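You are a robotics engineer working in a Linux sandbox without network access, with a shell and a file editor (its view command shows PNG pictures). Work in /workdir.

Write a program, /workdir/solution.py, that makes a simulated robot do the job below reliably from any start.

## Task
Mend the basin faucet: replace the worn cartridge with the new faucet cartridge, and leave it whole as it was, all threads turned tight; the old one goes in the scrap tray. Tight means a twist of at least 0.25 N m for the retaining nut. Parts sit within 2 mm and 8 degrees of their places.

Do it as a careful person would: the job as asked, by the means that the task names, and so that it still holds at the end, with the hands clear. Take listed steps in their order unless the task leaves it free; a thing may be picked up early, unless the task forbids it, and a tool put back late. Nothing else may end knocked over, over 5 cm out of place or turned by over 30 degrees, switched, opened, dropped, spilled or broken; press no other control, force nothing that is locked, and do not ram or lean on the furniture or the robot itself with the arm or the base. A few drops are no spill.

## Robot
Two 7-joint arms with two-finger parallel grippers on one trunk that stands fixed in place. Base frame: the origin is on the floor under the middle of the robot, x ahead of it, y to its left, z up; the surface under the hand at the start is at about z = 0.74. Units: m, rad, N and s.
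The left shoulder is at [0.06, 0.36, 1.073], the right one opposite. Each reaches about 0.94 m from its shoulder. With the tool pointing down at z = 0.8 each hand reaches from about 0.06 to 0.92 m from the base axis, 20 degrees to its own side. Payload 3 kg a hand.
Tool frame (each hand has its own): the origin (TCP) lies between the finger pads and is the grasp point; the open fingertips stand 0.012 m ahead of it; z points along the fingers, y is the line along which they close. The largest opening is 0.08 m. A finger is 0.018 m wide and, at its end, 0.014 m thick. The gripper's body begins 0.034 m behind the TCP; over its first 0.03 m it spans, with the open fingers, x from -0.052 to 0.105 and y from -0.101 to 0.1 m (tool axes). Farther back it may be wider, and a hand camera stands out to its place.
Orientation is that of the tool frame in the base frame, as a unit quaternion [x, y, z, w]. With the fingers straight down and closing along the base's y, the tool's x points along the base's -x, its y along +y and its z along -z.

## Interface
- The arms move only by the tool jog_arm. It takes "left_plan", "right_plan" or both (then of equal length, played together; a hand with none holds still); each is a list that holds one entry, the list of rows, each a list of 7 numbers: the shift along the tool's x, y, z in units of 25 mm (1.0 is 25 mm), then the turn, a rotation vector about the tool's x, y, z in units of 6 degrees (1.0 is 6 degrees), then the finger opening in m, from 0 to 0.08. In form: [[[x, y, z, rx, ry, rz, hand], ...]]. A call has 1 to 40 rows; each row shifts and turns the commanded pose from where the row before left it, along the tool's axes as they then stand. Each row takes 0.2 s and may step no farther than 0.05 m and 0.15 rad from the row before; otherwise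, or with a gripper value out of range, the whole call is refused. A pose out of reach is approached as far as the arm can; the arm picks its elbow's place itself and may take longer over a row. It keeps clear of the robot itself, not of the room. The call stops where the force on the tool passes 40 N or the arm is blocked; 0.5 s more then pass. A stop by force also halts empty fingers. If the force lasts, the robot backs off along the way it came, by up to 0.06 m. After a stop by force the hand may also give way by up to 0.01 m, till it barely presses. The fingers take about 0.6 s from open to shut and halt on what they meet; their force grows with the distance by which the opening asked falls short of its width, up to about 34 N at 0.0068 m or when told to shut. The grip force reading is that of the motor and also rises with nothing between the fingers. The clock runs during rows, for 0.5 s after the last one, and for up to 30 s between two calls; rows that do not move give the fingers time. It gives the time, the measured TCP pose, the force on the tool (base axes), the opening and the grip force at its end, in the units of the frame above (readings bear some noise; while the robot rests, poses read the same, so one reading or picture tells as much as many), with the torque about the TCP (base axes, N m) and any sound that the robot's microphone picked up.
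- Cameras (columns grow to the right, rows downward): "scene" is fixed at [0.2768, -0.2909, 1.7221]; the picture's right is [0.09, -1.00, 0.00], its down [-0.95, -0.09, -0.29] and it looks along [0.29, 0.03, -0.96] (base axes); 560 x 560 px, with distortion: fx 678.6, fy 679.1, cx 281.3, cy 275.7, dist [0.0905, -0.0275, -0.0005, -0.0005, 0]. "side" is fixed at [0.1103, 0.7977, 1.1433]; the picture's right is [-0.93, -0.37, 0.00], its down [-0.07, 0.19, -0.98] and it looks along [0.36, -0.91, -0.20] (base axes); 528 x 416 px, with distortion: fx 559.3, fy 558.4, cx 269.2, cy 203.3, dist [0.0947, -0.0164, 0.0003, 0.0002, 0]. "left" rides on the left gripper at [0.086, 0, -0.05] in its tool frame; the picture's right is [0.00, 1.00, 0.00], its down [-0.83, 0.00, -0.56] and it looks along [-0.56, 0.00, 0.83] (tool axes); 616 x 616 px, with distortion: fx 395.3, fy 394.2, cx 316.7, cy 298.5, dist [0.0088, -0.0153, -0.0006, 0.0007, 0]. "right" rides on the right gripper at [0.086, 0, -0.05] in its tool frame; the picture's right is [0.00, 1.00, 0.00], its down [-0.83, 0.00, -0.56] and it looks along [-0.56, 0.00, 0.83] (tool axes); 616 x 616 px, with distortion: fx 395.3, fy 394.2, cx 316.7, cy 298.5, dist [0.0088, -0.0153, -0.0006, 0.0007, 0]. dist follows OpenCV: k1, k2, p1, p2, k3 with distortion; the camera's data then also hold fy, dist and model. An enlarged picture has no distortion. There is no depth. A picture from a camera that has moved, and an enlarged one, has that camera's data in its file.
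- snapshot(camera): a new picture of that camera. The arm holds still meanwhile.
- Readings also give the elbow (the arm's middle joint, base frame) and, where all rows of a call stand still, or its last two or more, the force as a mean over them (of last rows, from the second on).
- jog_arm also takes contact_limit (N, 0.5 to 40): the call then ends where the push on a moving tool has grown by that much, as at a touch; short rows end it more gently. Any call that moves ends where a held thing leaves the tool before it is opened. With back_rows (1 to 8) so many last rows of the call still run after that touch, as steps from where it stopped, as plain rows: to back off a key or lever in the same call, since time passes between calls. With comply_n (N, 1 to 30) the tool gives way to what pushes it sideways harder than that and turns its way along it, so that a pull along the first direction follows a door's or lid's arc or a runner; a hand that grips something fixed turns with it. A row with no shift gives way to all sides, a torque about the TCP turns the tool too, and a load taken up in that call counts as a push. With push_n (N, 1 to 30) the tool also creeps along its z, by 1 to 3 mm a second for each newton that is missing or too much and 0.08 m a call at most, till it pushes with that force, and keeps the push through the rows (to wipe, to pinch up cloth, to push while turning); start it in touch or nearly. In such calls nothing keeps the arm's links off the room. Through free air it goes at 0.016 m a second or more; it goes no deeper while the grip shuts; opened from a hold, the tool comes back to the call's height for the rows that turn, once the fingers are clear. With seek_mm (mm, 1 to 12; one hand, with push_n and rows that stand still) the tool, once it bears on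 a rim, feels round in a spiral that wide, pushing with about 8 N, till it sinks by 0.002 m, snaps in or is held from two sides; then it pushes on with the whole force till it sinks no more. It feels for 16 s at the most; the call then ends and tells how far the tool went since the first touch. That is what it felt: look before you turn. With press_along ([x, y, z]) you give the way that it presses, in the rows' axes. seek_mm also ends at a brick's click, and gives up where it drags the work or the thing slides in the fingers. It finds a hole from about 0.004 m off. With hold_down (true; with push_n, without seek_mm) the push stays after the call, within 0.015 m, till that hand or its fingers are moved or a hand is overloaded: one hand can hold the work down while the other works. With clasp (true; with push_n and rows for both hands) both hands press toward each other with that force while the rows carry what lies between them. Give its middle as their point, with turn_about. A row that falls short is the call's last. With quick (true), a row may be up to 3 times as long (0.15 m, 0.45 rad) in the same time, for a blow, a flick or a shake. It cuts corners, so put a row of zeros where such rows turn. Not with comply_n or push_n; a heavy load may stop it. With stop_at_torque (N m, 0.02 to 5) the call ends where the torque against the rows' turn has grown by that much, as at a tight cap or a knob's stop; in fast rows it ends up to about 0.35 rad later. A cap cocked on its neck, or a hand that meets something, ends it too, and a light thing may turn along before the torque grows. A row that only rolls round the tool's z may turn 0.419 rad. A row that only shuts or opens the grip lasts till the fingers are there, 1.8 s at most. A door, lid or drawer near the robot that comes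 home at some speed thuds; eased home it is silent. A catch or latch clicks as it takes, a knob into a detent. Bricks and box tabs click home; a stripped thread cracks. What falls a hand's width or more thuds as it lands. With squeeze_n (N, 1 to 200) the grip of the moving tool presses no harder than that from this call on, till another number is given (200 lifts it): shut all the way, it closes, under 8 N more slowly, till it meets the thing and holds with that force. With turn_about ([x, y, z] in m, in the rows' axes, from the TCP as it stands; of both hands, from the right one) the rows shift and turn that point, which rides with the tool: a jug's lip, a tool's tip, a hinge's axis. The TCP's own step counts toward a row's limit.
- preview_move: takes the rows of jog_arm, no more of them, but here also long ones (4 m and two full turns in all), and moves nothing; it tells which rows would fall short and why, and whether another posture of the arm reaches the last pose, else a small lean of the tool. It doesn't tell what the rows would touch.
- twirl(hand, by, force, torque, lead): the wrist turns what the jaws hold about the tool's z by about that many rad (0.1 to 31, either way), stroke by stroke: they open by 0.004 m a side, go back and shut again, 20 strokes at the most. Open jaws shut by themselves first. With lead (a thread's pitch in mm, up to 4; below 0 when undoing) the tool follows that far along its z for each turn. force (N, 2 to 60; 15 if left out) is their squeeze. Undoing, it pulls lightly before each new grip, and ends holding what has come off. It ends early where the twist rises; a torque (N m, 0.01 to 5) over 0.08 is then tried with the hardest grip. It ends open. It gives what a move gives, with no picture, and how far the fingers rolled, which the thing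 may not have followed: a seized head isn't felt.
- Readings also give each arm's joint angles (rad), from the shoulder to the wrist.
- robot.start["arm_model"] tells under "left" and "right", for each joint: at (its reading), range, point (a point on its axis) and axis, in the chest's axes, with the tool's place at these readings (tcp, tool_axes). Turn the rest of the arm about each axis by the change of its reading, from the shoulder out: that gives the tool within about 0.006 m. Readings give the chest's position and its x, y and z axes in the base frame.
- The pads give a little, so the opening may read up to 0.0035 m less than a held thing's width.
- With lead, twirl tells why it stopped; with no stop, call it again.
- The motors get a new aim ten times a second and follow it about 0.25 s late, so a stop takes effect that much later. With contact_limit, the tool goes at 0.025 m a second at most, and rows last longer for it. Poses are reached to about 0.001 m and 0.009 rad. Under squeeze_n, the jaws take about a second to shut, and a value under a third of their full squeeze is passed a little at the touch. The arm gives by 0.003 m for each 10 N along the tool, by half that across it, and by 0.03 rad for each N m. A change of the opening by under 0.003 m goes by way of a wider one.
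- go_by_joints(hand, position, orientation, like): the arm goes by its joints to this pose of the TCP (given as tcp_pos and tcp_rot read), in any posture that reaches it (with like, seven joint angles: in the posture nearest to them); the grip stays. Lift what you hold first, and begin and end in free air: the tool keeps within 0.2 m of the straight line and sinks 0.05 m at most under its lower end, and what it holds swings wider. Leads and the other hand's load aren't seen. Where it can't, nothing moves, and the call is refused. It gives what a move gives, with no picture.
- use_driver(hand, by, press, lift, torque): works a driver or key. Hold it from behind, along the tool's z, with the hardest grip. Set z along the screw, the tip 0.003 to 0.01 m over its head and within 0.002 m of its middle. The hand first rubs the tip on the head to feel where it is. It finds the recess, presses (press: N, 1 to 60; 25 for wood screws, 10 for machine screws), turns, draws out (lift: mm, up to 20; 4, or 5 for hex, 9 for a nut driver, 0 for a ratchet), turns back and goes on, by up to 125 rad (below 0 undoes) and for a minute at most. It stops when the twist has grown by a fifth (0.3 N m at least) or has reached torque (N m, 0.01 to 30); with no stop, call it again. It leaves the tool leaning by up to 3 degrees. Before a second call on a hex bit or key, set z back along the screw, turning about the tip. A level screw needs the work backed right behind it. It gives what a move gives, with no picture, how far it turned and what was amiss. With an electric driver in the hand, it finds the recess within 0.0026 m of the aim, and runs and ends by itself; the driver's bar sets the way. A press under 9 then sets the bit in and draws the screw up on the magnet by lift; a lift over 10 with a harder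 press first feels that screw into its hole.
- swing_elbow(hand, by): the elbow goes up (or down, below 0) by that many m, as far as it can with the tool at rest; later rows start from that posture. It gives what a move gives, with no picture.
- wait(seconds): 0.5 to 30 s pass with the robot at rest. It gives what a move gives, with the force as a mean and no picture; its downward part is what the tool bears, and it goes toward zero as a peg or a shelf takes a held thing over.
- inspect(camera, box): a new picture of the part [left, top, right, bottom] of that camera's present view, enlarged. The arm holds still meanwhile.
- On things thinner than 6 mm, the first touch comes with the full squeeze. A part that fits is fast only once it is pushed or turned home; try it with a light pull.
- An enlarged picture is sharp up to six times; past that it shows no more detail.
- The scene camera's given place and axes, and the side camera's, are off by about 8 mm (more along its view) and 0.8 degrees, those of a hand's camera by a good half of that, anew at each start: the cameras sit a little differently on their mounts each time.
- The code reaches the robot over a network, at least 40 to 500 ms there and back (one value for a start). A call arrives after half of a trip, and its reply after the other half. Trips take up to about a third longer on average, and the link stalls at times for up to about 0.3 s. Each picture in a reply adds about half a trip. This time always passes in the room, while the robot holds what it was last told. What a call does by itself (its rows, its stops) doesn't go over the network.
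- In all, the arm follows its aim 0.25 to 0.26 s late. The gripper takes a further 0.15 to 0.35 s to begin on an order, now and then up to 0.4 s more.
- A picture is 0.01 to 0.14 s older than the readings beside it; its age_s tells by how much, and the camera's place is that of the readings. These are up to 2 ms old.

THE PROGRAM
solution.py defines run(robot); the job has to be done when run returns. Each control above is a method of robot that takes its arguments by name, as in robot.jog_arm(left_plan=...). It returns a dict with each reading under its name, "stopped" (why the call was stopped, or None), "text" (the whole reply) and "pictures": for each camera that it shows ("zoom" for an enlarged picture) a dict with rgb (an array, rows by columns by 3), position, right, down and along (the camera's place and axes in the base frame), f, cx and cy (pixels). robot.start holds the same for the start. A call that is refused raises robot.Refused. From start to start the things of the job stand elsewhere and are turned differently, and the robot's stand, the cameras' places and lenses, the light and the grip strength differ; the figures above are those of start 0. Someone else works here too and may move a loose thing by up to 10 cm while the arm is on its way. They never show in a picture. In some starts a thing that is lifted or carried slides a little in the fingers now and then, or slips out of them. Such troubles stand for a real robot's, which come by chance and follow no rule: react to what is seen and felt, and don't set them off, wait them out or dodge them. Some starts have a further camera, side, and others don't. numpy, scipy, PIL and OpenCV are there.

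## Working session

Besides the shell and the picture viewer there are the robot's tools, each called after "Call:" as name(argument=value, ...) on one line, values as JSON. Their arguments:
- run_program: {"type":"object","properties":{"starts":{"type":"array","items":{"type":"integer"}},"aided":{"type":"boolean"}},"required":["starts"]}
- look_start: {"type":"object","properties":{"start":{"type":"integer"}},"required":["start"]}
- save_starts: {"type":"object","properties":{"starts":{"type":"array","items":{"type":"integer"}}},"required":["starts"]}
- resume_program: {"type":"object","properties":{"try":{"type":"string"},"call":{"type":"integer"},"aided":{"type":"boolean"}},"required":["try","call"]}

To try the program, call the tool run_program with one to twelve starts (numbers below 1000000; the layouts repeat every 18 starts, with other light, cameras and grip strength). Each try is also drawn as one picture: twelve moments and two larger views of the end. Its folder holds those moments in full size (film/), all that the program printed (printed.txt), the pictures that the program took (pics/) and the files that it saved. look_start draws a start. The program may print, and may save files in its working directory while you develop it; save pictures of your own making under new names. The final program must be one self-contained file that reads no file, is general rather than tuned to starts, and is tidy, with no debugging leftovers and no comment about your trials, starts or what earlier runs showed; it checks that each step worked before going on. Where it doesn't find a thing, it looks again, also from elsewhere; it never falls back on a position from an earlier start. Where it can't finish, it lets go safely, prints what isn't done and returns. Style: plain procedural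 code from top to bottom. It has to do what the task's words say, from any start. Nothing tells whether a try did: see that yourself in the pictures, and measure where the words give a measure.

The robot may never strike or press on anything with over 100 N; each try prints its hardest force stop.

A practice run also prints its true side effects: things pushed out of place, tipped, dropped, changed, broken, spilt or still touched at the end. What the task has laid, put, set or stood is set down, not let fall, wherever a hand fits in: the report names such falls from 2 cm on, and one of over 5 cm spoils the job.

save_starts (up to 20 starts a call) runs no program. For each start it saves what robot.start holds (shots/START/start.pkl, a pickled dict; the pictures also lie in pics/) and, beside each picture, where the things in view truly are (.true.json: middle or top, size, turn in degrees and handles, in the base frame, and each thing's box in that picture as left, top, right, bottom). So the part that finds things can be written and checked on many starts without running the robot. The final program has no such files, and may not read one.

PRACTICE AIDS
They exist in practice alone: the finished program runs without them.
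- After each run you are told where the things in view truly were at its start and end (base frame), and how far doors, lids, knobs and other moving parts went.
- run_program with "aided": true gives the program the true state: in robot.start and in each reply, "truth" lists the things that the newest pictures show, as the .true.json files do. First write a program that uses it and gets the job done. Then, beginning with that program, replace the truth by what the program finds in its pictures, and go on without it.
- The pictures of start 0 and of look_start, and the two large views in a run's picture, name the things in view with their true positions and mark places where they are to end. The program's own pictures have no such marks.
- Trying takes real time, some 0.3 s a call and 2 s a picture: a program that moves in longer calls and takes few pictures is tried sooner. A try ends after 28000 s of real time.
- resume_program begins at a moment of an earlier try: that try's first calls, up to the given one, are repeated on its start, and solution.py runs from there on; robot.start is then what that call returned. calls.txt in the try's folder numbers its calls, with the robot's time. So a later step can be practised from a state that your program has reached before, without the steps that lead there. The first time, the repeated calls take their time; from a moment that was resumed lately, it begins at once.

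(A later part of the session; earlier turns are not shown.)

```bash
cd /workdir && wc -l dev/p/*.py && cat dev/p/a_head.py dev/p/b_cam.py dev/p/c_move.py
```

```text
  142 dev/p/a_head.py
  154 dev/p/b_cam.py
  152 dev/p/c_move.py
  155 dev/p/d_map.py
  119 dev/p/e_faucet.py
  384 dev/p/f_find.py
  342 dev/p/g_handle.py
  198 dev/p/h_job.py
 1646 total
"""Replaces the cartridge of a basin faucet with one hand, guided by that hand's camera."""
from contextlib import suppress
from itertools import product
from types import SimpleNamespace

import cv2
import numpy as np
from scipy.optimize import least_squares
from scipy.spatial import ConvexHull
from scipy.spatial.transform import Rotation

UP = np.array([0.0, 0.0, 1.0])
FINGERTIP = 0.012
WRIST_RANGE, WRIST_LIMIT = 1.9, 2.7
ELBOW_ROOM = 0.035
DOT_GAP, DOT_RADIUS = 0.006, 0.00238
RED_LESS_BLUE = np.array([0.688, -0.231, -0.688])
DOT_NOISE = np.array([0.2, 0.2, 0.05, 0.05, 0.014, 0.014, 0.04]) / 1000
HUB_HEIGHT, HANDLE_WIDTH = 0.0247, 0.021
LEVER_SEAT, NUT_SEAT, CARTRIDGE_SEAT = 0.124, 0.087, 0.070
PLATE, TRAY_FLOOR = (0.041, 0.073, 0.018), 0.004
UNDER_SPOUT = np.array([[(0.03, -0.013, 0), (0.127, 0.013, 0.05)]])
CAMERA_PLACE = np.array([0.086, 0.0, -0.05])
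HAND = [[(-0.024, -0.101, -0.06), (0.024, 0.101, -0.034)], [(-0.032, -0.104, -0.12), (0.032, 0.104, -0.06)],
        [(-0.053, -0.016, -0.085), (-0.03, 0.016, -0.045)], [(0.03, -0.016, -0.1), (0.112, 0.016, -0.06)],
        [(0.075, -0.016, -0.06), (0.1, 0.016, -0.05)], [(-0.06, -0.06, -0.22), (0.06, 0.06, -0.12)]]
LIKENESS, BORE_EDGE = 0.6, 0.15
THREAD_PITCH, THREAD_LENGTH = 0.0015, 0.0045
STROKE, TIGHT = np.radians(100), 0.5
FINGER_ROOM, SQUEEZE = 0.022, 0.008
PITCHES = np.arange(-10, 7) / 10
NUDGES = np.array([(0, 0), (0, 0), (1, 0), (-1, 0), (0, 0.8), (0, -0.8), (0, 0), (1.8, 0), (-1.8, 0)]) / 1000
CELL, MAP_SIZE = 0.004, 280


class GiveUp(Exception):
    """The job cannot go on."""


class Slipped(Exception):
    """The part has left the fingers."""


# ---------------------------------------------------------------- shapes
# A thing is a list of convex solids. Its origin is the middle of its foot, x points to its front, z up.

def turned_solid(*profile):
    """A round solid through the (radius, height) pairs."""
    angles = np.linspace(0, 2 * np.pi, 32, endpoint=False)
    return np.array([[r * np.cos(a), r * np.sin(a), z] for r, z in profile for a in angles])


def drum(radius, bottom, top, bevel=0.0):
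    return turned_solid((radius - bevel, bottom), (radius, bottom + bevel), (radius, top - bevel), (radius - bevel, top))


def block(xs, ys, zs, rise=0.0):
    return np.array([[x, y, z + rise * (x == xs[1])] for x in xs for y in ys for z in zs])


def lattice(xs, ys, zs):
    return np.stack(np.meshgrid(xs, ys, zs), -1).reshape(-1, 3)


def filling(low, high, spacing):
    """Points all through the box with these corners."""
    return lattice(*map(np.linspace, low, high, 2 + np.int32((high - low) / spacing)))


def skin(solid):
    """Points all over a solid."""
    points, faces = filling(solid.min(0), solid.max(0), 0.005), ConvexHull(solid).equations
    depth = (points @ faces[:, :3].T + faces[:, 3]).max(1)
    return np.vstack([solid, points[(depth < 1e-6) & (depth > -0.003)]])


def thing(name, solids, stances=(), least_shown=0.4, **more):
    """Stances are the ways it can rest on the table, each as a pitch and a roll."""
    return SimpleNamespace(name=name, solids=solids, points=np.vstack([skin(solid) for solid in solids]),
                           stances=[Rotation.from_euler("YX", stance).as_matrix() for stance in stances],
                           least_shown=least_shown, position=None, axes=np.eye(3), **more)


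def make_things(job):
    job.faucet = thing("faucet", [
        block((-0.041, 0.041), (-0.073, 0.073), (0, 0.018)), block((-0.012, 0.012), (-0.091, 0.091), (0, 0.006)),
        drum(0.026, 0, 0.084), drum(0.0215, 0.084, 0.093),
        block((0.02, 0.125), (-0.012, 0.012), (0.047, 0.076), 0.0135)])
    job.tray = thing("scrap tray", [
        block((-0.075, 0.075), (-0.06, 0.06), (0, 0.004)),
        *[block((-0.075, 0.075), (0.056 * side, 0.06 * side), (0, 0.035)) for side in (-1, 1)],
        *[block((0.071 * side, 0.075 * side), (-0.06, 0.06), (0, 0.035)) for side in (-1, 1)]],
        [(0, 0)], colour="red", coloured=[block((-0.075, 0.075), (-0.06, 0.06), (0, 0.035))], pale=[],
        hold=0, middle=0.02, radius=0.07)
    hub_and_handle = [turned_solid((0.021, 0), (0.021, 0.016), (0.012, HUB_HEIGHT)),
                      block((0.012, 0.082), (-HANDLE_WIDTH / 2, HANDLE_WIDTH / 2), (0.017, 0.022), 0.0095)]
    job.lever = thing(
        "lever", hub_and_handle, [(-0.07, np.pi), (0.13, np.pi / 2), (0.13, -np.pi / 2)],
        colour="other", coloured=hub_and_handle, pale=[], least_shown=0.75,
        dots=[turned_solid((DOT_RADIUS, HUB_HEIGHT)) + [0, side * DOT_GAP / 2, 0] for side in (-1, 1)],
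        seat=LEVER_SEAT, slack=0.004, hold=0.005, spare=0.01, sides=12, width=0.042, radius=0.021, middle=0.008)
    ring, standing_or_lying = [drum(0.027, 0, 0.024, 0.0005)], [(0, 0), (-np.pi / 2, 0)]
    job.nut = thing("nut", ring, standing_or_lying, colour="brass", coloured=ring, pale=[], seat=NUT_SEAT,
                    slack=0.0066, hold=0.018, spare=0.004, sides=36, width=0.054, radius=0.027, middle=0.012)
    body = [drum(0.0175, 0, 0.038, 0.0008), drum(0.012, 0.036, 0.05, 0.0008),
            block((0.015, 0.0205), (-0.003, 0.003), (0.016, 0.036))]
    stem = [block((-0.0045, 0.0045), (-0.0045, 0.0045), (0.05, 0.066))]
    job.old, job.new = [
        thing(name, body + stem, standing_or_lying, colour=colour, coloured=coloured, pale=pale, seat=CARTRIDGE_SEAT,
              slack=0.003, hold=0.063, spare=0.003, sides=4, width=0.009, radius=0.0175, middle=0.024)
        for name, colour, coloured, pale in (("worn cartridge", "brown", body + stem, []),
                                            ("new cartridge", "blue", body, stem))]
    job.parts = [job.lever, job.nut, job.old, job.new]


def placed(solids, position, axes):
    return [position + solid @ axes.T for solid in solids]


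def heading(yaw):
    return np.array([np.cos(yaw), np.sin(yaw), 0.0])


def yaw_of(direction):
    return np.arctan2(direction[1], direction[0])


def wrap(angle):
    return (angle + np.pi) % (2 * np.pi) - np.pi


def turned(rotation_vector):
    return Rotation.from_rotvec(rotation_vector).as_matrix()


def turn_between(axes, other_axes):
    return Rotation.from_matrix(axes.T @ other_axes).as_rotvec()


def downward(yaw, pitch=0.0):
    """Tool axes: fingers down, the camera looking toward yaw. Pitch above 0 leans the fingers that way."""
    return Rotation.from_euler("ZY", [yaw, np.pi - pitch]).as_matrix()


# ---------------------------------------------------------------- pictures

def as_view(picture):
    """A picture as an ideal pinhole view."""
    f, cx, cy = picture["f"], picture["cx"], picture["cy"]
    rgb = np.ascontiguousarray(picture["rgb"])
    if "dist" in picture:
        lens = np.array([[f, 0, cx], [0, picture.get("fy", f), cy], [0, 0, 1.0]])
        ideal = np.array([[f, 0, cx], [0, f, cy], [0, 0, 1.0]])
        rgb = cv2.undistort(rgb, lens, np.array(picture["dist"], float), None, ideal)
    axes = np.array([picture["right"], picture["down"], picture["along"]], float)
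    return SimpleNamespace(rgb=rgb, f=f, centre=np.array([cx, cy], float), axes=axes,
                           position=np.array(picture["position"], float))


def corrected(view, mount):
    """The view with its camera shifted and turned on its mount."""
    result = SimpleNamespace(**vars(view))
    result.position = view.position + mount[:3] @ view.axes
    result.axes = turned(mount[3:]) @ view.axes
    return result


def project(view, points):
    local = (np.asarray(points) - view.position) @ view.axes.T
    return view.centre + view.f * local[..., :2] / np.maximum(local[..., 2:], 1e-3)


def at_height(view, pixels, z):
    """Where the rays through the pixels meet the level z."""
    flat = (np.asarray(pixels, float) - view.centre) / view.f
    rays = flat @ view.axes[:2] + view.axes[2]
    return view.position + rays * (z - view.position[2]) / np.minimum(rays[..., 2:], -0.02)


def scale_at(view, point):
    """Pixels to the metre at that point."""
    return view.f / max((point - view.position) @ view.axes[2], 0.02)


def dot_pairs(view, scale):
    """The marks of each red and blue dot that show side by side, clearest first."""
    logs = np.log(view.rgb.astype(np.float32) + 12)
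    radius = DOT_RADIUS * scale
    size = 2 * int(radius) + 3
    found = []
    for tint in (logs[..., 0] - logs[..., 1], logs[..., 2] - (logs[..., 0] + logs[..., 1]) / 2):
        blob = cv2.GaussianBlur(tint, (0, 0), 0.55 * radius) - cv2.GaussianBlur(tint, (0, 0), 1.6 * radius)
        rows, columns = np.nonzero((blob == cv2.dilate(blob, np.ones((size, size)))) & (blob > 0.04))
        found.append((tint, np.c_[columns, rows][np.argsort(-blob[rows, columns])[:300]]))
    (red, reds), (blue, blues) = found
    gaps = np.linalg.norm(reds[:, None] - blues[None], axis=2) / (DOT_GAP * scale)
    smooth = cv2.GaussianBlur(logs, (0, 0), max(0.12 * radius, 0.3))
    ring = np.exp(1j * np.linspace(0, 2 * np.pi, 24, endpoint=False))
    pairs = []
    for i, j in zip(*np.nonzero((gaps > 0.45) & (gaps < 1.6))):
        one, other = complex(*reds[i]), complex(*blues[j])
        options = []
        for squash in (0.85, 0.5):
            around = (one + other) / 2 + (other - one) * (1.3 * ring.real + squash * 1j * ring.imag)
            grounds = [sample(tint, np.c_[around.real, around.imag]) for tint in (red, blue)]
            contrast = min(sample(red, reds[i]) - np.percentile(grounds[0], 90),
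                           sample(blue, blues[j]) - np.percentile(grounds[1], 90))
            options.append((contrast - 0.3 * np.std(grounds, axis=1).sum(), *np.percentile(grounds, 75, axis=1)))
        clearness, red_ground, blue_ground = max(options)
        clearness -= 0.5 * np.linalg.norm(np.cross(sample(smooth, reds[i]) - sample(smooth, blues[j]), RED_LESS_BLUE))
        if clearness > 0.06 and in_picture(view, np.array([reds[i], blues[j]])).all():
            pairs.append((clearness, dot_marks(blob_shape(red - red_ground, reds[i], radius),
                                               blob_shape(blue - blue_ground, blues[j], radius))))
    return [marks for _, marks in sorted(pairs, key=lambda pair: -pair[0])]


def dot_marks(red, blue):
    """Seven lengths in pixels: the middle of two dots, the way from blue to red, their flattening and their size."""
    spread = (red[1] + blue[1]) / 2
    root = np.sqrt(max(np.linalg.det(spread), 1e-9))
    (wide, skew), (_, high) = 2 * (spread + root * np.eye(2)) / np.sqrt(np.trace(spread) + 2 * root)
    return np.r_[(red[0] + blue[0]) / 2, red[0] - blue[0], (wide - high) / 2, skew, (wide + high) / 2]


def dot_pixels(marks):
    return marks[:2] + [[0.5], [-0.5]] * marks[2:4]


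def sample(image, pixels):
    pixels = np.asarray(pixels, np.float32)
    flat = pixels.reshape(-1, 1, 2)
    values = [cv2.remap(image, flat[i:i + 30000], None, cv2.INTER_LINEAR, borderMode=cv2.BORDER_REPLICATE)
              for i in range(0, len(flat), 30000)]
    return np.concatenate(values).reshape(pixels.shape[:-1] + image.shape[2:])


def blob_shape(tint, pixel, radius):
    """The middle of the blob at that pixel, and its spread."""
    offsets = lattice(*[np.linspace(-1.5, 1.5, 61) * radius] * 2, [0])[:, :2]
    offsets = offsets[np.linalg.norm(offsets, axis=1) <= 1.5 * radius]
    middle = np.array(pixel, float)
    for _ in range(4):
        values = sample(tint, middle + offsets)
        weights = np.clip(values / max(np.percentile(values, 92), 1e-3), 0.3, 0.7) - 0.3 + 1e-9
        middle = middle + weights @ offsets / weights.sum()
    return middle, np.cov(offsets.T, aweights=weights)


def look(job, point=None, reach=0.06):
    """A view through the working hand's camera; with a point, an enlarged one of what lies round it."""
    view = corrected(as_view(job.robot.snapshot(camera=job.hand)["pictures"][job.hand]), job.mount)
    if point is not None:
        view = corrected(enlarge(job, job.hand, view, point, reach), job.mount)
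    half = reading(job, "grip_width") / 2
    fingers = [block((-x, x), (side * (half + inner), side * (half + outer)), zs) for side in (-1, 1)
               for x, inner, outer, zs in ((0.0105, 0, 0.017, (-0.034, 0.0135)), (0.016, 0.005, 0.045, (-0.05, -0.008)))]
    view.hidden = shadow(view, placed(fingers, *tool_pose(job)))
    return view


def shadow(view, solids):
    """The pixels that the solids cover."""
    mask = np.zeros(view.rgb.shape[:2], np.uint8)
    for solid in solids:
        cv2.fillConvexPoly(mask, cv2.convexHull(np.int32(np.clip(project(view, solid), -20000, 20000))), 1)
    return cv2.dilate(mask, np.ones((5, 5)))


def enlarge(job, camera, view, point, reach):
    size = np.array(view.rgb.shape[1::-1])
    half = int(np.clip(reach * scale_at(view, point), 45, size.min() // 2))
    u, v = np.clip(project(view, point), half, size - half).astype(int).tolist()
    return as_view(job.robot.inspect(camera=camera, box=[u - half, v - half, u + half, v + half])["pictures"]["zoom"])


def tints(view):
    """Redness and blueness of each pixel, whatever its brightness."""
    logs = np.log(cv2.GaussianBlur(view.rgb.astype(np.float32), (0, 0), 0.8) + 6)
    return logs[..., [0, 2]] - logs[..., [1]]


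def shade(job, view, colour):
    """How surely each pixel has that colour, from 0 to 1."""
    if colour == "other":
        return 1 - np.maximum(shade(job, view, "table"), shade(job, view, "red"))
    red, blue = np.moveaxis(tints(view) - job.table_tint, 2, 0)
    excess = {"table": [(0.11 - np.hypot(red, blue)) * 3],
              "red": [red - 0.52, blue + 0.16],
              "blue": [blue - 0.6 * red - 0.24],
              "brass": [-blue - 0.3, red + 0.05, 0.62 - red],
              "brown": [(red - 0.13) * 2, (0.115 - 0.25 * red - blue) * 3, (blue + 0.15 + 0.3 * red) * 2]}[colour]
    return np.float32(np.clip(0.5 + np.min(excess, axis=0) / 0.24, 0, 1))


def in_picture(view, pixels):
    return ((pixels > 2) & (pixels < np.array(view.rgb.shape[1::-1]) - 3)).all(-1)


# ---------------------------------------------------------------- moving

def reading(job, name):
    return np.array(job.last[job.hand + "_" + name])


def tool_pose(job):
    return reading(job, "tcp_pos"), Rotation.from_quat(reading(job, "tcp_rot")).as_matrix()


def use_hand(job, hand):
    job.hand = hand
    job.aim, job.aim_axes = tool_pose(job)
    job.opening = float(np.clip(reading(job, "grip_width"), 0, 0.08))


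def rows_between(start, start_axes, end, end_axes, opening, step, turn_step):
    """Rows along a straight line, eased in and out."""
    turn = turn_between(start_axes, end_axes)
    count = max(1, int(np.ceil(max(np.linalg.norm(end - start) / step, np.linalg.norm(turn) / turn_step))))
    shares = np.ones(count)
    if np.linalg.norm(end - start) > 0.012 and step > 0.006:
        shares = np.r_[0.4, np.ones(max(count - 1, 1)), 0.5, 0.15]
    rows, axes = [], start_axes
    for share in shares / shares.sum():
        rows.append([*(axes.T @ (end - start) * share / 0.025), *(turn * share / np.radians(6)), opening])
        axes = axes @ turned(turn * share)
    return rows


def roll_rows(angle, step, opening):
    count = max(1, int(np.ceil(abs(angle) / step)))
    return [[0, 0, 0, 0, 0, angle / count / np.radians(6), opening]] * count


def jog(job, rows, **options):
    """Plays rows and keeps track of the commanded pose; tells why they were stopped, or None."""
    for batch in np.array_split(np.array(rows, float), (len(rows) + 39) // 40):
        job.last = job.robot.jog_arm(**{job.hand + "_plan": [batch.tolist()]}, **options)
        for row in batch:
            job.aim = job.aim + job.aim_axes @ row[:3] * 0.025
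            job.aim_axes = job.aim_axes @ turned(row[3:6] * np.radians(6))
        position, axes = tool_pose(job)
        turn = turn_between(job.aim_axes, axes)
        astray = np.linalg.norm(position - job.aim) > 0.003 or np.linalg.norm(turn) > 0.025
        trust = 1 if job.last["stopped"] or astray else 0.3
        job.aim, job.aim_axes = job.aim + trust * (position - job.aim), job.aim_axes @ turned(trust * turn)
        if job.held and (reading(job, "grip_width") < job.opening + 0.0015 or "left the tool" in (job.last["stopped"] or "")):
            raise Slipped
        if job.last["stopped"]:
            return job.last["stopped"]
    return None


def move(job, *poses, step=0.035, turn_step=0.14, **options):
    """Straight lines through the poses, each (position, axes)."""
    rows, start, start_axes = [], job.aim, job.aim_axes
    for end, end_axes in poses:
        rows += rows_between(start, start_axes, end, end_axes, job.opening, step, turn_step)
        start, start_axes = end, end_axes
    return jog(job, rows, **options)


def shift(job, by, **options):
    return move(job, (job.aim + by, job.aim_axes), **options)


def settle(job, position, axes):
    """Goes to a pose near by, and again while the hand is found off it."""
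    for _ in range(3):
        move(job, (position, axes), step=0.005)
        now, now_axes = tool_pose(job)
        if np.linalg.norm((position - now)[:2]) < 0.0012 and np.linalg.norm(turn_between(now_axes, axes)) < 0.015:
            break


def set_fingers(job, opening):
    job.opening = opening
    jog(job, [[0, 0, 0, 0, 0, 0, opening]])
    return float(reading(job, "grip_width"))


def lower_to(job, z, force=4.0, step=0.003):
    """Goes straight down until something is touched or z is reached; tells whether it touched."""
    return bool(shift(job, UP * (z - job.aim[2]), step=step, contact_limit=force))


def shoulder(job, hand):
    start = job.robot.start
    return start["chest position"] + np.array(start["arm_model"][hand]["point"][1]) @ start["chest axes"]


def arm_at(job, angles):
    """How far the elbow stands out beyond the shoulder at these joint angles, and the tool's Jacobian."""
    model = job.robot.start["arm_model"][job.hand]
    rotation, offset, points, axes = np.eye(3), np.zeros(3), [], []
    for point, axis, change in zip(model["point"], model["axis"], angles - model["at"]):
        points.append(rotation @ point + offset)
        axes.append(rotation @ axis)
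        turn = turned(axes[-1] * change)
        rotation, offset = turn @ rotation, turn @ (offset - points[-1]) + points[-1]
    levers = np.cross(axes, rotation @ model["tcp"] + offset - points)
    chest = np.array(job.robot.start["chest axes"])
    return (points[3][1] - points[0][1]) * np.sign(points[0][1]), np.hstack([levers @ chest, axes @ chest]).T


def elbow_swing(job, angles, poses):
    """How far the elbow may stand out on the way through the poses: farther where a joint runs into its end."""
    low, high = np.transpose(job.robot.start["arm_model"][job.hand]["range"])
    start, start_axes, way = job.aim, job.aim_axes, [angles]
    for end, end_axes in poses:
        change = np.r_[end - start, start_axes @ turn_between(start_axes, end_axes)]
        count = 1 + int(np.linalg.norm(change[:3]) / 0.025 + np.linalg.norm(change[3:]) / 0.15)
        for _ in range(count):
            way.append(way[-1] + np.linalg.pinv(arm_at(job, way[-1])[1], 0.01) @ change / count)
        start, start_axes = end, end_axes
    overrun = max((way - high).max(), (low - way).max())
    return max(arm_at(job, angles)[0] for angles in way) + (0.15 + 0.1 * overrun) * (overrun > 0)


def keep_elbow_in(job, poses):
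    """In free air: shifts the elbow so that on the coming way it keeps off what stands beside the robot."""
    now = reading(job, "joint angles")
    best = elbow_swing(job, now, poses), now
    if best[0] <= ELBOW_ROOM:
        return
    for side in (-1, 1):
        angles = now
        for _ in range(9):
            idle = np.linalg.svd(arm_at(job, angles)[1])[2][-1]
            angles = angles + 0.12 * side * np.sign(idle[0]) * idle
            swing = max(elbow_swing(job, angles, poses), ELBOW_ROOM - 0.012)
            if swing < best[0] - 0.002:
                best = swing, angles
    if best[1] is not now:
        job.last = job.robot.go_by_joints(hand=job.hand, position=job.aim.tolist(), like=best[1].tolist(),
                                          orientation=Rotation.from_matrix(job.aim_axes).as_quat().tolist())
        job.aim, job.aim_axes = tool_pose(job)


def glide(job, *poses):
    """A move through free air. With a part in hand it is slow and ends at a touch. Tells why it stopped, or None."""
    keep_elbow_in(job, [*poses, (poses[-1][0] - 0.04 * UP, poses[-1][1])])
    return move(job, *poses, step=0.015, contact_limit=8) if job.held else move(job, *poses)


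def fly(job, *poses):
    stopped = glide(job, *poses)
    if stopped:
        raise GiveUp("the arm was stopped on its way: " + stopped)
```

```bash
cd /workdir && cat dev/p/d_map.py dev/p/e_faucet.py
```

```text
# ---------------------------------------------------------------- room on the table

def cells(job, points):
    return (np.asarray(points)[..., :2] - job.corner) / CELL


def small_blobs(job, view, item):
    """The patches of a thing's colour that lie wholly in the picture and are small enough to be that thing."""
    _, labels, stats, middles = cv2.connectedComponentsWithStats(np.uint8(shade(job, view, item.colour) > 0.5))
    whole = in_picture(view, stats[:, :2]) & in_picture(view, stats[:, :2] + stats[:, 2:4])
    sizes = stats[:, 2:4].max(1) / [scale_at(view, point) for point in at_height(view, middles, job.table + item.middle)]
    return (whole & (sizes < 5 * item.radius))[labels]


def map_table(job, views):
    """Heights of what stands about: space is empty where some picture shows the table or the job's things through it."""
    levels = np.arange(0, 0.28, 0.01)
    grid = job.corner + CELL * np.stack(np.meshgrid(np.arange(MAP_SIZE), np.arange(MAP_SIZE)), -1)
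    empty = np.zeros((len(levels), MAP_SIZE, MAP_SIZE), bool)
    bare = np.zeros((MAP_SIZE, MAP_SIZE), np.uint8)
    for view in views:
        table = shade(job, view, "table") > 0.5
        clear = table | (shade(job, view, "red") > 0.5) | small_blobs(job, view, job.new)
        masks = cv2.morphologyEx(np.uint8(np.dstack([table, clear])), cv2.MORPH_CLOSE, np.ones((5, 5)))
        masks = cv2.morphologyEx(masks, cv2.MORPH_OPEN, np.ones((11, 11)))
        for index, level in enumerate(levels):
            points = np.dstack([grid, np.full(bare.shape, job.table + level)])
            seen = cv2.remap(masks, np.float32(project(view, points)), None, cv2.INTER_NEAREST)
            empty[index] |= seen[..., 1] > 0
            if index == 0:
                bare |= seen[..., 0]
    _, labels, stats, _ = cv2.connectedComponentsWithStats(cv2.morphologyEx(bare, cv2.MORPH_OPEN, np.ones((5, 5))))
    bare = np.uint8(labels == 1 + stats[1:, cv2.CC_STAT_AREA].argmax())
    top = cv2.fillConvexPoly(np.zeros_like(bare), cv2.convexHull(cv2.findNonZero(bare)), 1)
    job.edge_distance = cv2.distanceTransform(top, cv2.DIST_L2, 5) * CELL
    heights = np.float32(np.where(empty.any(0), levels[empty.argmax(0)], levels[-1]))
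    depth = cv2.distanceTransform(np.uint8(heights > 0), cv2.DIST_L2, 5) * CELL
    heights = np.minimum(heights, np.maximum(0.088, 2 * depth))
    faucet = footprint(job, placed(job.faucet.solids, job.faucet.position, job.faucet.axes))
    heights[(job.edge_distance < 0.02) | (cv2.dilate(faucet, np.ones((9, 9))) > 0)] = 0
    beside_robot = (grid - job.top[:2]) @ job.outward[:2] > 0.19
    heights[(job.edge_distance == 0) & beside_robot] = 0.15
    job.heights = cv2.morphologyEx(heights, cv2.MORPH_OPEN, np.ones((3, 3)))


def footprint(job, solids):
    heights = np.zeros((MAP_SIZE, MAP_SIZE), np.float32)
    for solid in solids:
        outline = cv2.convexHull(np.int32(np.round(cells(job, solid))))
        top = float(solid[:, 2].max() - job.table)
        heights = np.maximum(heights, cv2.fillConvexPoly(np.zeros_like(heights), outline, top))
    return heights


def height_map(job, spread, without=()):
    """Heights of all things but those named and the held one, each widened by spread."""
    solids = []
    for item in (job.faucet, job.tray, *job.parts):
        if item.position is not None and all(item is not other for other in (job.held, *without)):
            solids += placed(item.solids, item.position, item.axes)
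    size = 2 * round(spread / CELL) + 1
    return cv2.dilate(np.maximum(job.heights, footprint(job, solids)),
                      cv2.getStructuringElement(cv2.MORPH_ELLIPSE, (size, size)))


def hand_boxes(narrow, wide):
    """The hand as boxes in tool axes, each given by two corners; its fingers cover these openings."""
    layers = (0.009, 0.014, -0.008, FINGERTIP), (0.0105, 0.02, -0.019, -0.008), (0.0105, 0.026, -0.034, -0.019)
    return np.sort(HAND + [[(-half, side * narrow / 2, back), (half, side * (wide / 2 + thickness), front)]
                           for side in (-1, 1) for half, thickness, back, front in layers], axis=1)


def hand_points(opening):
    return np.vstack([filling(*box, [0.012, 0.012, 1]) for box in hand_boxes(opening, opening)])


def gap(boxes, points):
    """The least distance between boxes and points."""
    return np.sqrt((np.maximum(np.maximum(boxes[:, :1] - points, points - boxes[:, 1:]), 0) ** 2).sum(2).min())


def part_points(part, position, axes):
    return position + part.points @ axes.T


def surroundings(job, part):
    """Points on all that stands round a part."""
    rows, columns = 2 * np.array(np.nonzero(job.heights[::2, ::2]))
    tops = np.c_[job.corner + CELL * np.c_[columns, rows], job.heights[rows, columns]]
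    points = np.vstack([tops * [1, 1, share] + UP * job.table for share in (0.3, 0.65, 1)]
                       + [part_points(item, item.position, item.axes)
                          for item in (job.faucet, job.tray, *job.parts) if item is not part])
    return points[np.linalg.norm((points - part.position)[:, :2], axis=1) < 0.22]


def map_value(job, grid, points):
    index = np.clip(np.int32(np.round(cells(job, points))), 0, MAP_SIZE - 1)
    return grid[index[..., 1], index[..., 0]]


def clearance(job, heights, points, position, axes):
    """How far these points of the tool are above whatever is under them."""
    points = position + points @ axes.T
    return (points[:, 2] - job.table - map_value(job, heights, points)).min()


def wrist_has_room(job, position, axes):
    """Whether the wrist is well ahead of the shoulder there, and off what stands beside the robot."""
    wrist = position - 0.2 * axes[:, 2]
    return np.linalg.norm((wrist - shoulder(job, job.hand))[:2]) > 0.26 \
        and (wrist - job.top) @ job.outward < max((position - job.top) @ job.outward + 0.03, 0.13)


def reachable(job, position, axes):
    row = np.r_[(position - job.aim) @ job.aim_axes / 0.025, turn_between(job.aim_axes, axes) / np.radians(6), job.opening]
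    return wrist_has_room(job, position, axes) \
        and "every row is in reach" in job.robot.preview_move(**{job.hand + "_plan": [[row.tolist()]]})["text"]


def route(job, goal, axes, margin):
    """The poses on the way to the goal, or to the lowest safe place above it. A held part stays as low as it can."""
    heights = height_map(job, 0.012)
    points = hand_points(max(job.opening, reading(job, "grip_width")))
    if job.held:
        points = np.vstack([points, part_points(job.held, *job.in_hand)])
    neutral = downward(job.neutral)
    first, last = turn_between(neutral, job.aim_axes), turn_between(neutral, axes)
    count = 2 + int(max(np.linalg.norm((goal - job.aim)[:2]) / 0.008, np.linalg.norm(last - first) / 0.07))
    path = [(job.aim + share * (goal - job.aim), neutral @ turned(first + share * (last - first)))
            for share in np.linspace(0, 1, count)]
    floors = np.array([pose[0][2] - clearance(job, heights, points, *pose) + margin for pose in path])
    floors[0], floors[-1] = max(floors[0], job.aim[2]), max(floors[-1], goal[2])
    levels = np.minimum(np.maximum.accumulate(floors), np.maximum.accumulate(floors[::-1])[::-1])
    levels = np.maximum(levels[1:], levels[:-1]) if job.held else np.full(count - 1, floors.max())
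    poses, begin = [], 0
    for end in range(1, count):
        if end in (count // 2, count - 1) and np.linalg.norm(last - first) > 2 or end == count - 1 \
                or np.ptp(levels[begin:end + 1]) > 0.015:
            level = levels[begin:end].max()
            poses += [(np.r_[path[i][0][:2], level], path[i][1]) for i in (begin, end)]
            begin = end
    return poses + [(np.r_[goal[:2], floors[-1]], axes)]


def travel(job, goal, axes):
    """Takes the empty hand to the goal or just above it; tells whether it got there. After a bump it turns back."""
    for margin in (0.012, 0.05):
        before = job.aim_axes
        if not glide(job, *route(job, goal, axes, margin)):
            return True
        shift(job, 0.015 * UP, step=0.003, contact_limit=12)
        move(job, (job.aim + 0.015 * UP, before), turn_step=0.07, contact_limit=8)
    return False


# ---------------------------------------------------------------- the faucet

def draw_back(job, hand):
    """Takes a hand up and back toward its shoulder."""
    use_hand(job, hand)
    home = shoulder(job, hand)
    raised = np.r_[job.aim[:2], max(job.aim[2] + 0.01, job.table + 0.3)]
    fly(job, (raised, job.aim_axes), (home + 0.33 * heading(yaw_of(job.aim - home)) + 0.08 * UP, job.aim_axes))


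def spot_lever(job, camera, picture):
    """The middle and yaw of the red and blue dots on the lever, checked in an enlarged picture; or None."""
    level = job.table + LEVER_SEAT + HUB_HEIGHT
    view = as_view(picture)
    for marks in dot_pairs(view, scale_at(view, at_height(view, view.centre, level)))[:4]:
        guess = at_height(view, marks[:2], level)
        close = enlarge(job, camera, view, guess, 0.04)
        for close_marks in dot_pairs(close, scale_at(close, guess))[:1]:
            red, blue = at_height(close, dot_pixels(close_marks), level)
            if abs(np.linalg.norm(red - blue) / DOT_GAP - 1) < 0.2:
                return (red + blue) / 2, yaw_of(red - blue) - np.pi / 2
    return None


def find_faucet(job):
    found = spot_lever(job, "scene", job.robot.start["pictures"]["scene"])
    if not found:
        for hand in ("left", "right"):
            draw_back(job, hand)
        found = spot_lever(job, "scene", job.robot.snapshot(camera="scene")["pictures"]["scene"])
    for hand, inward in (("left", -1), ("right", 1)):
        for reach, bearing in ((0.36, 0), (0.52, 0), (0.42, 0.5 * inward)):
            if not found:
                use_hand(job, hand)
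                place = shoulder(job, hand) * [1, 1, 0] + reach * heading(bearing) + UP * (job.table + 0.36)
                fly(job, (place, downward(bearing)))
                found = spot_lever(job, hand, job.robot.snapshot(camera=hand)["pictures"][hand])
                draw_back(job, hand)
    if not found:
        raise GiveUp("the faucet was not found")
    job.top, job.yaw = found
    hand, idle = sorted(("left", "right"), key=lambda side: np.linalg.norm(shoulder(job, side) - job.top))
    draw_back(job, idle)
    use_hand(job, hand)
    job.neutral = yaw_of(job.top - shoulder(job, hand))


def fit_camera(job, sights, height_doubt):
    """Solves for the camera's error on its mount and the lever's dots, from pictures of them from several sides."""
    def misfit(x):
        dots = x[6:9] + np.outer([0.5, -0.5], heading(x[9] + np.pi / 2)) * DOT_GAP
        errors = [(project(corrected(view, x[:6]), dots) - pixels) / scale_at(view, job.top) / 0.0001
                  for view, pixels in sights]
        return np.r_[np.ravel(errors), x[:3] / 0.005, x[3:6] / 0.008, (x[8] - job.top[2]) / height_doubt]

    x = least_squares(misfit, np.r_[job.mount, job.top, job.yaw], x_scale=0.001, loss="soft_l1", f_scale=2).x
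    job.mount, job.top, job.yaw = x[:6], x[6:9], x[9]


def measure_faucet(job):
    """Looks at the lever from several sides and touches it. Gives the pictures."""
    views, sights = [], []
    job.opening = 0.08
    over = job.top - 0.02 * heading(job.yaw)
    fly(job, (np.r_[over[:2], max(job.aim[2], over[2] + 0.15)], downward(job.yaw)))
    for ahead, height, turn in ((-0.01, 0.11, 0), (0, 0.08, -1.1), (0, 0.05, -1.1), (-0.03, 0.05, 0),
                                (0, 0.05, 1.1), (0, 0.08, 1.1)):
        yaw = job.neutral + np.clip(wrap(job.yaw - job.neutral) + turn, -WRIST_RANGE, WRIST_RANGE)
        fly(job, (job.top + ahead * heading(job.yaw) + height * UP, downward(yaw)))
        view = as_view(job.robot.snapshot(camera=job.hand)["pictures"][job.hand])
        views.append(view)
        scale = scale_at(view, job.top)
        for marks in dot_pairs(view, scale):
            if np.linalg.norm(marks[:2] - project(corrected(view, job.mount), job.top)) < 0.04 * scale:
                sights.append((view, dot_pixels(marks)))
                fit_camera(job, sights, 0.01)
                break
    if len(sights) < 4:
        raise GiveUp("the lever's dots were not seen from near")
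    job.opening = 0
    fly(job, (job.top + 0.03 * UP, downward(job.yaw)))
    if not lower_to(job, job.top[2] - 0.012, force=3, step=0.0012):
        raise GiveUp("the lever was not felt")
    job.top[2] = tool_pose(job)[0][2] - FINGERTIP
    shift(job, 0.04 * UP)
    fit_camera(job, sights, 0.0001)
    job.table = job.top[2] - LEVER_SEAT - HUB_HEIGHT
    job.corner = job.top[:2] - CELL * MAP_SIZE / 2
    job.outward = heading(job.yaw + np.pi / 2) * np.sign(heading(job.yaw + np.pi / 2) @ job.top)
    job.faucet.position, job.faucet.axes = np.r_[job.top[:2], job.table], turned(UP * (job.yaw + np.pi))
    for part in (job.lever, job.nut, job.old):
        seat(job, part)
    return [corrected(view, job.mount) for view in views]


def seat(job, part):
    part.position, part.axes = job.faucet.position + UP * part.seat, job.faucet.axes


def survey(job):
    """Pictures of the table in front of the faucet and beside it."""
    views = []
    job.opening = 0.08
    for inward in (-0.02, 0.2):
        place = job.faucet.position - 0.15 * heading(job.yaw) - inward * job.outward + 0.28 * UP
        fly(job, (np.r_[job.aim[:2], place[2]], job.aim_axes), (place, downward(job.yaw)))
        views.append(look(job))
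    return views


def learn_table_colour(job, views):
    values = []
    around = job.faucet.position + lattice(np.linspace(0.05, 0.2, 20), np.linspace(-0.2, 0.2, 40), [0]) @ job.faucet.axes.T
    for view in views:
        pixels = project(view, around)
        values.append(sample(tints(view), pixels[in_picture(view, pixels)]))
    job.table_tint = np.median(np.vstack(values), axis=0)
```

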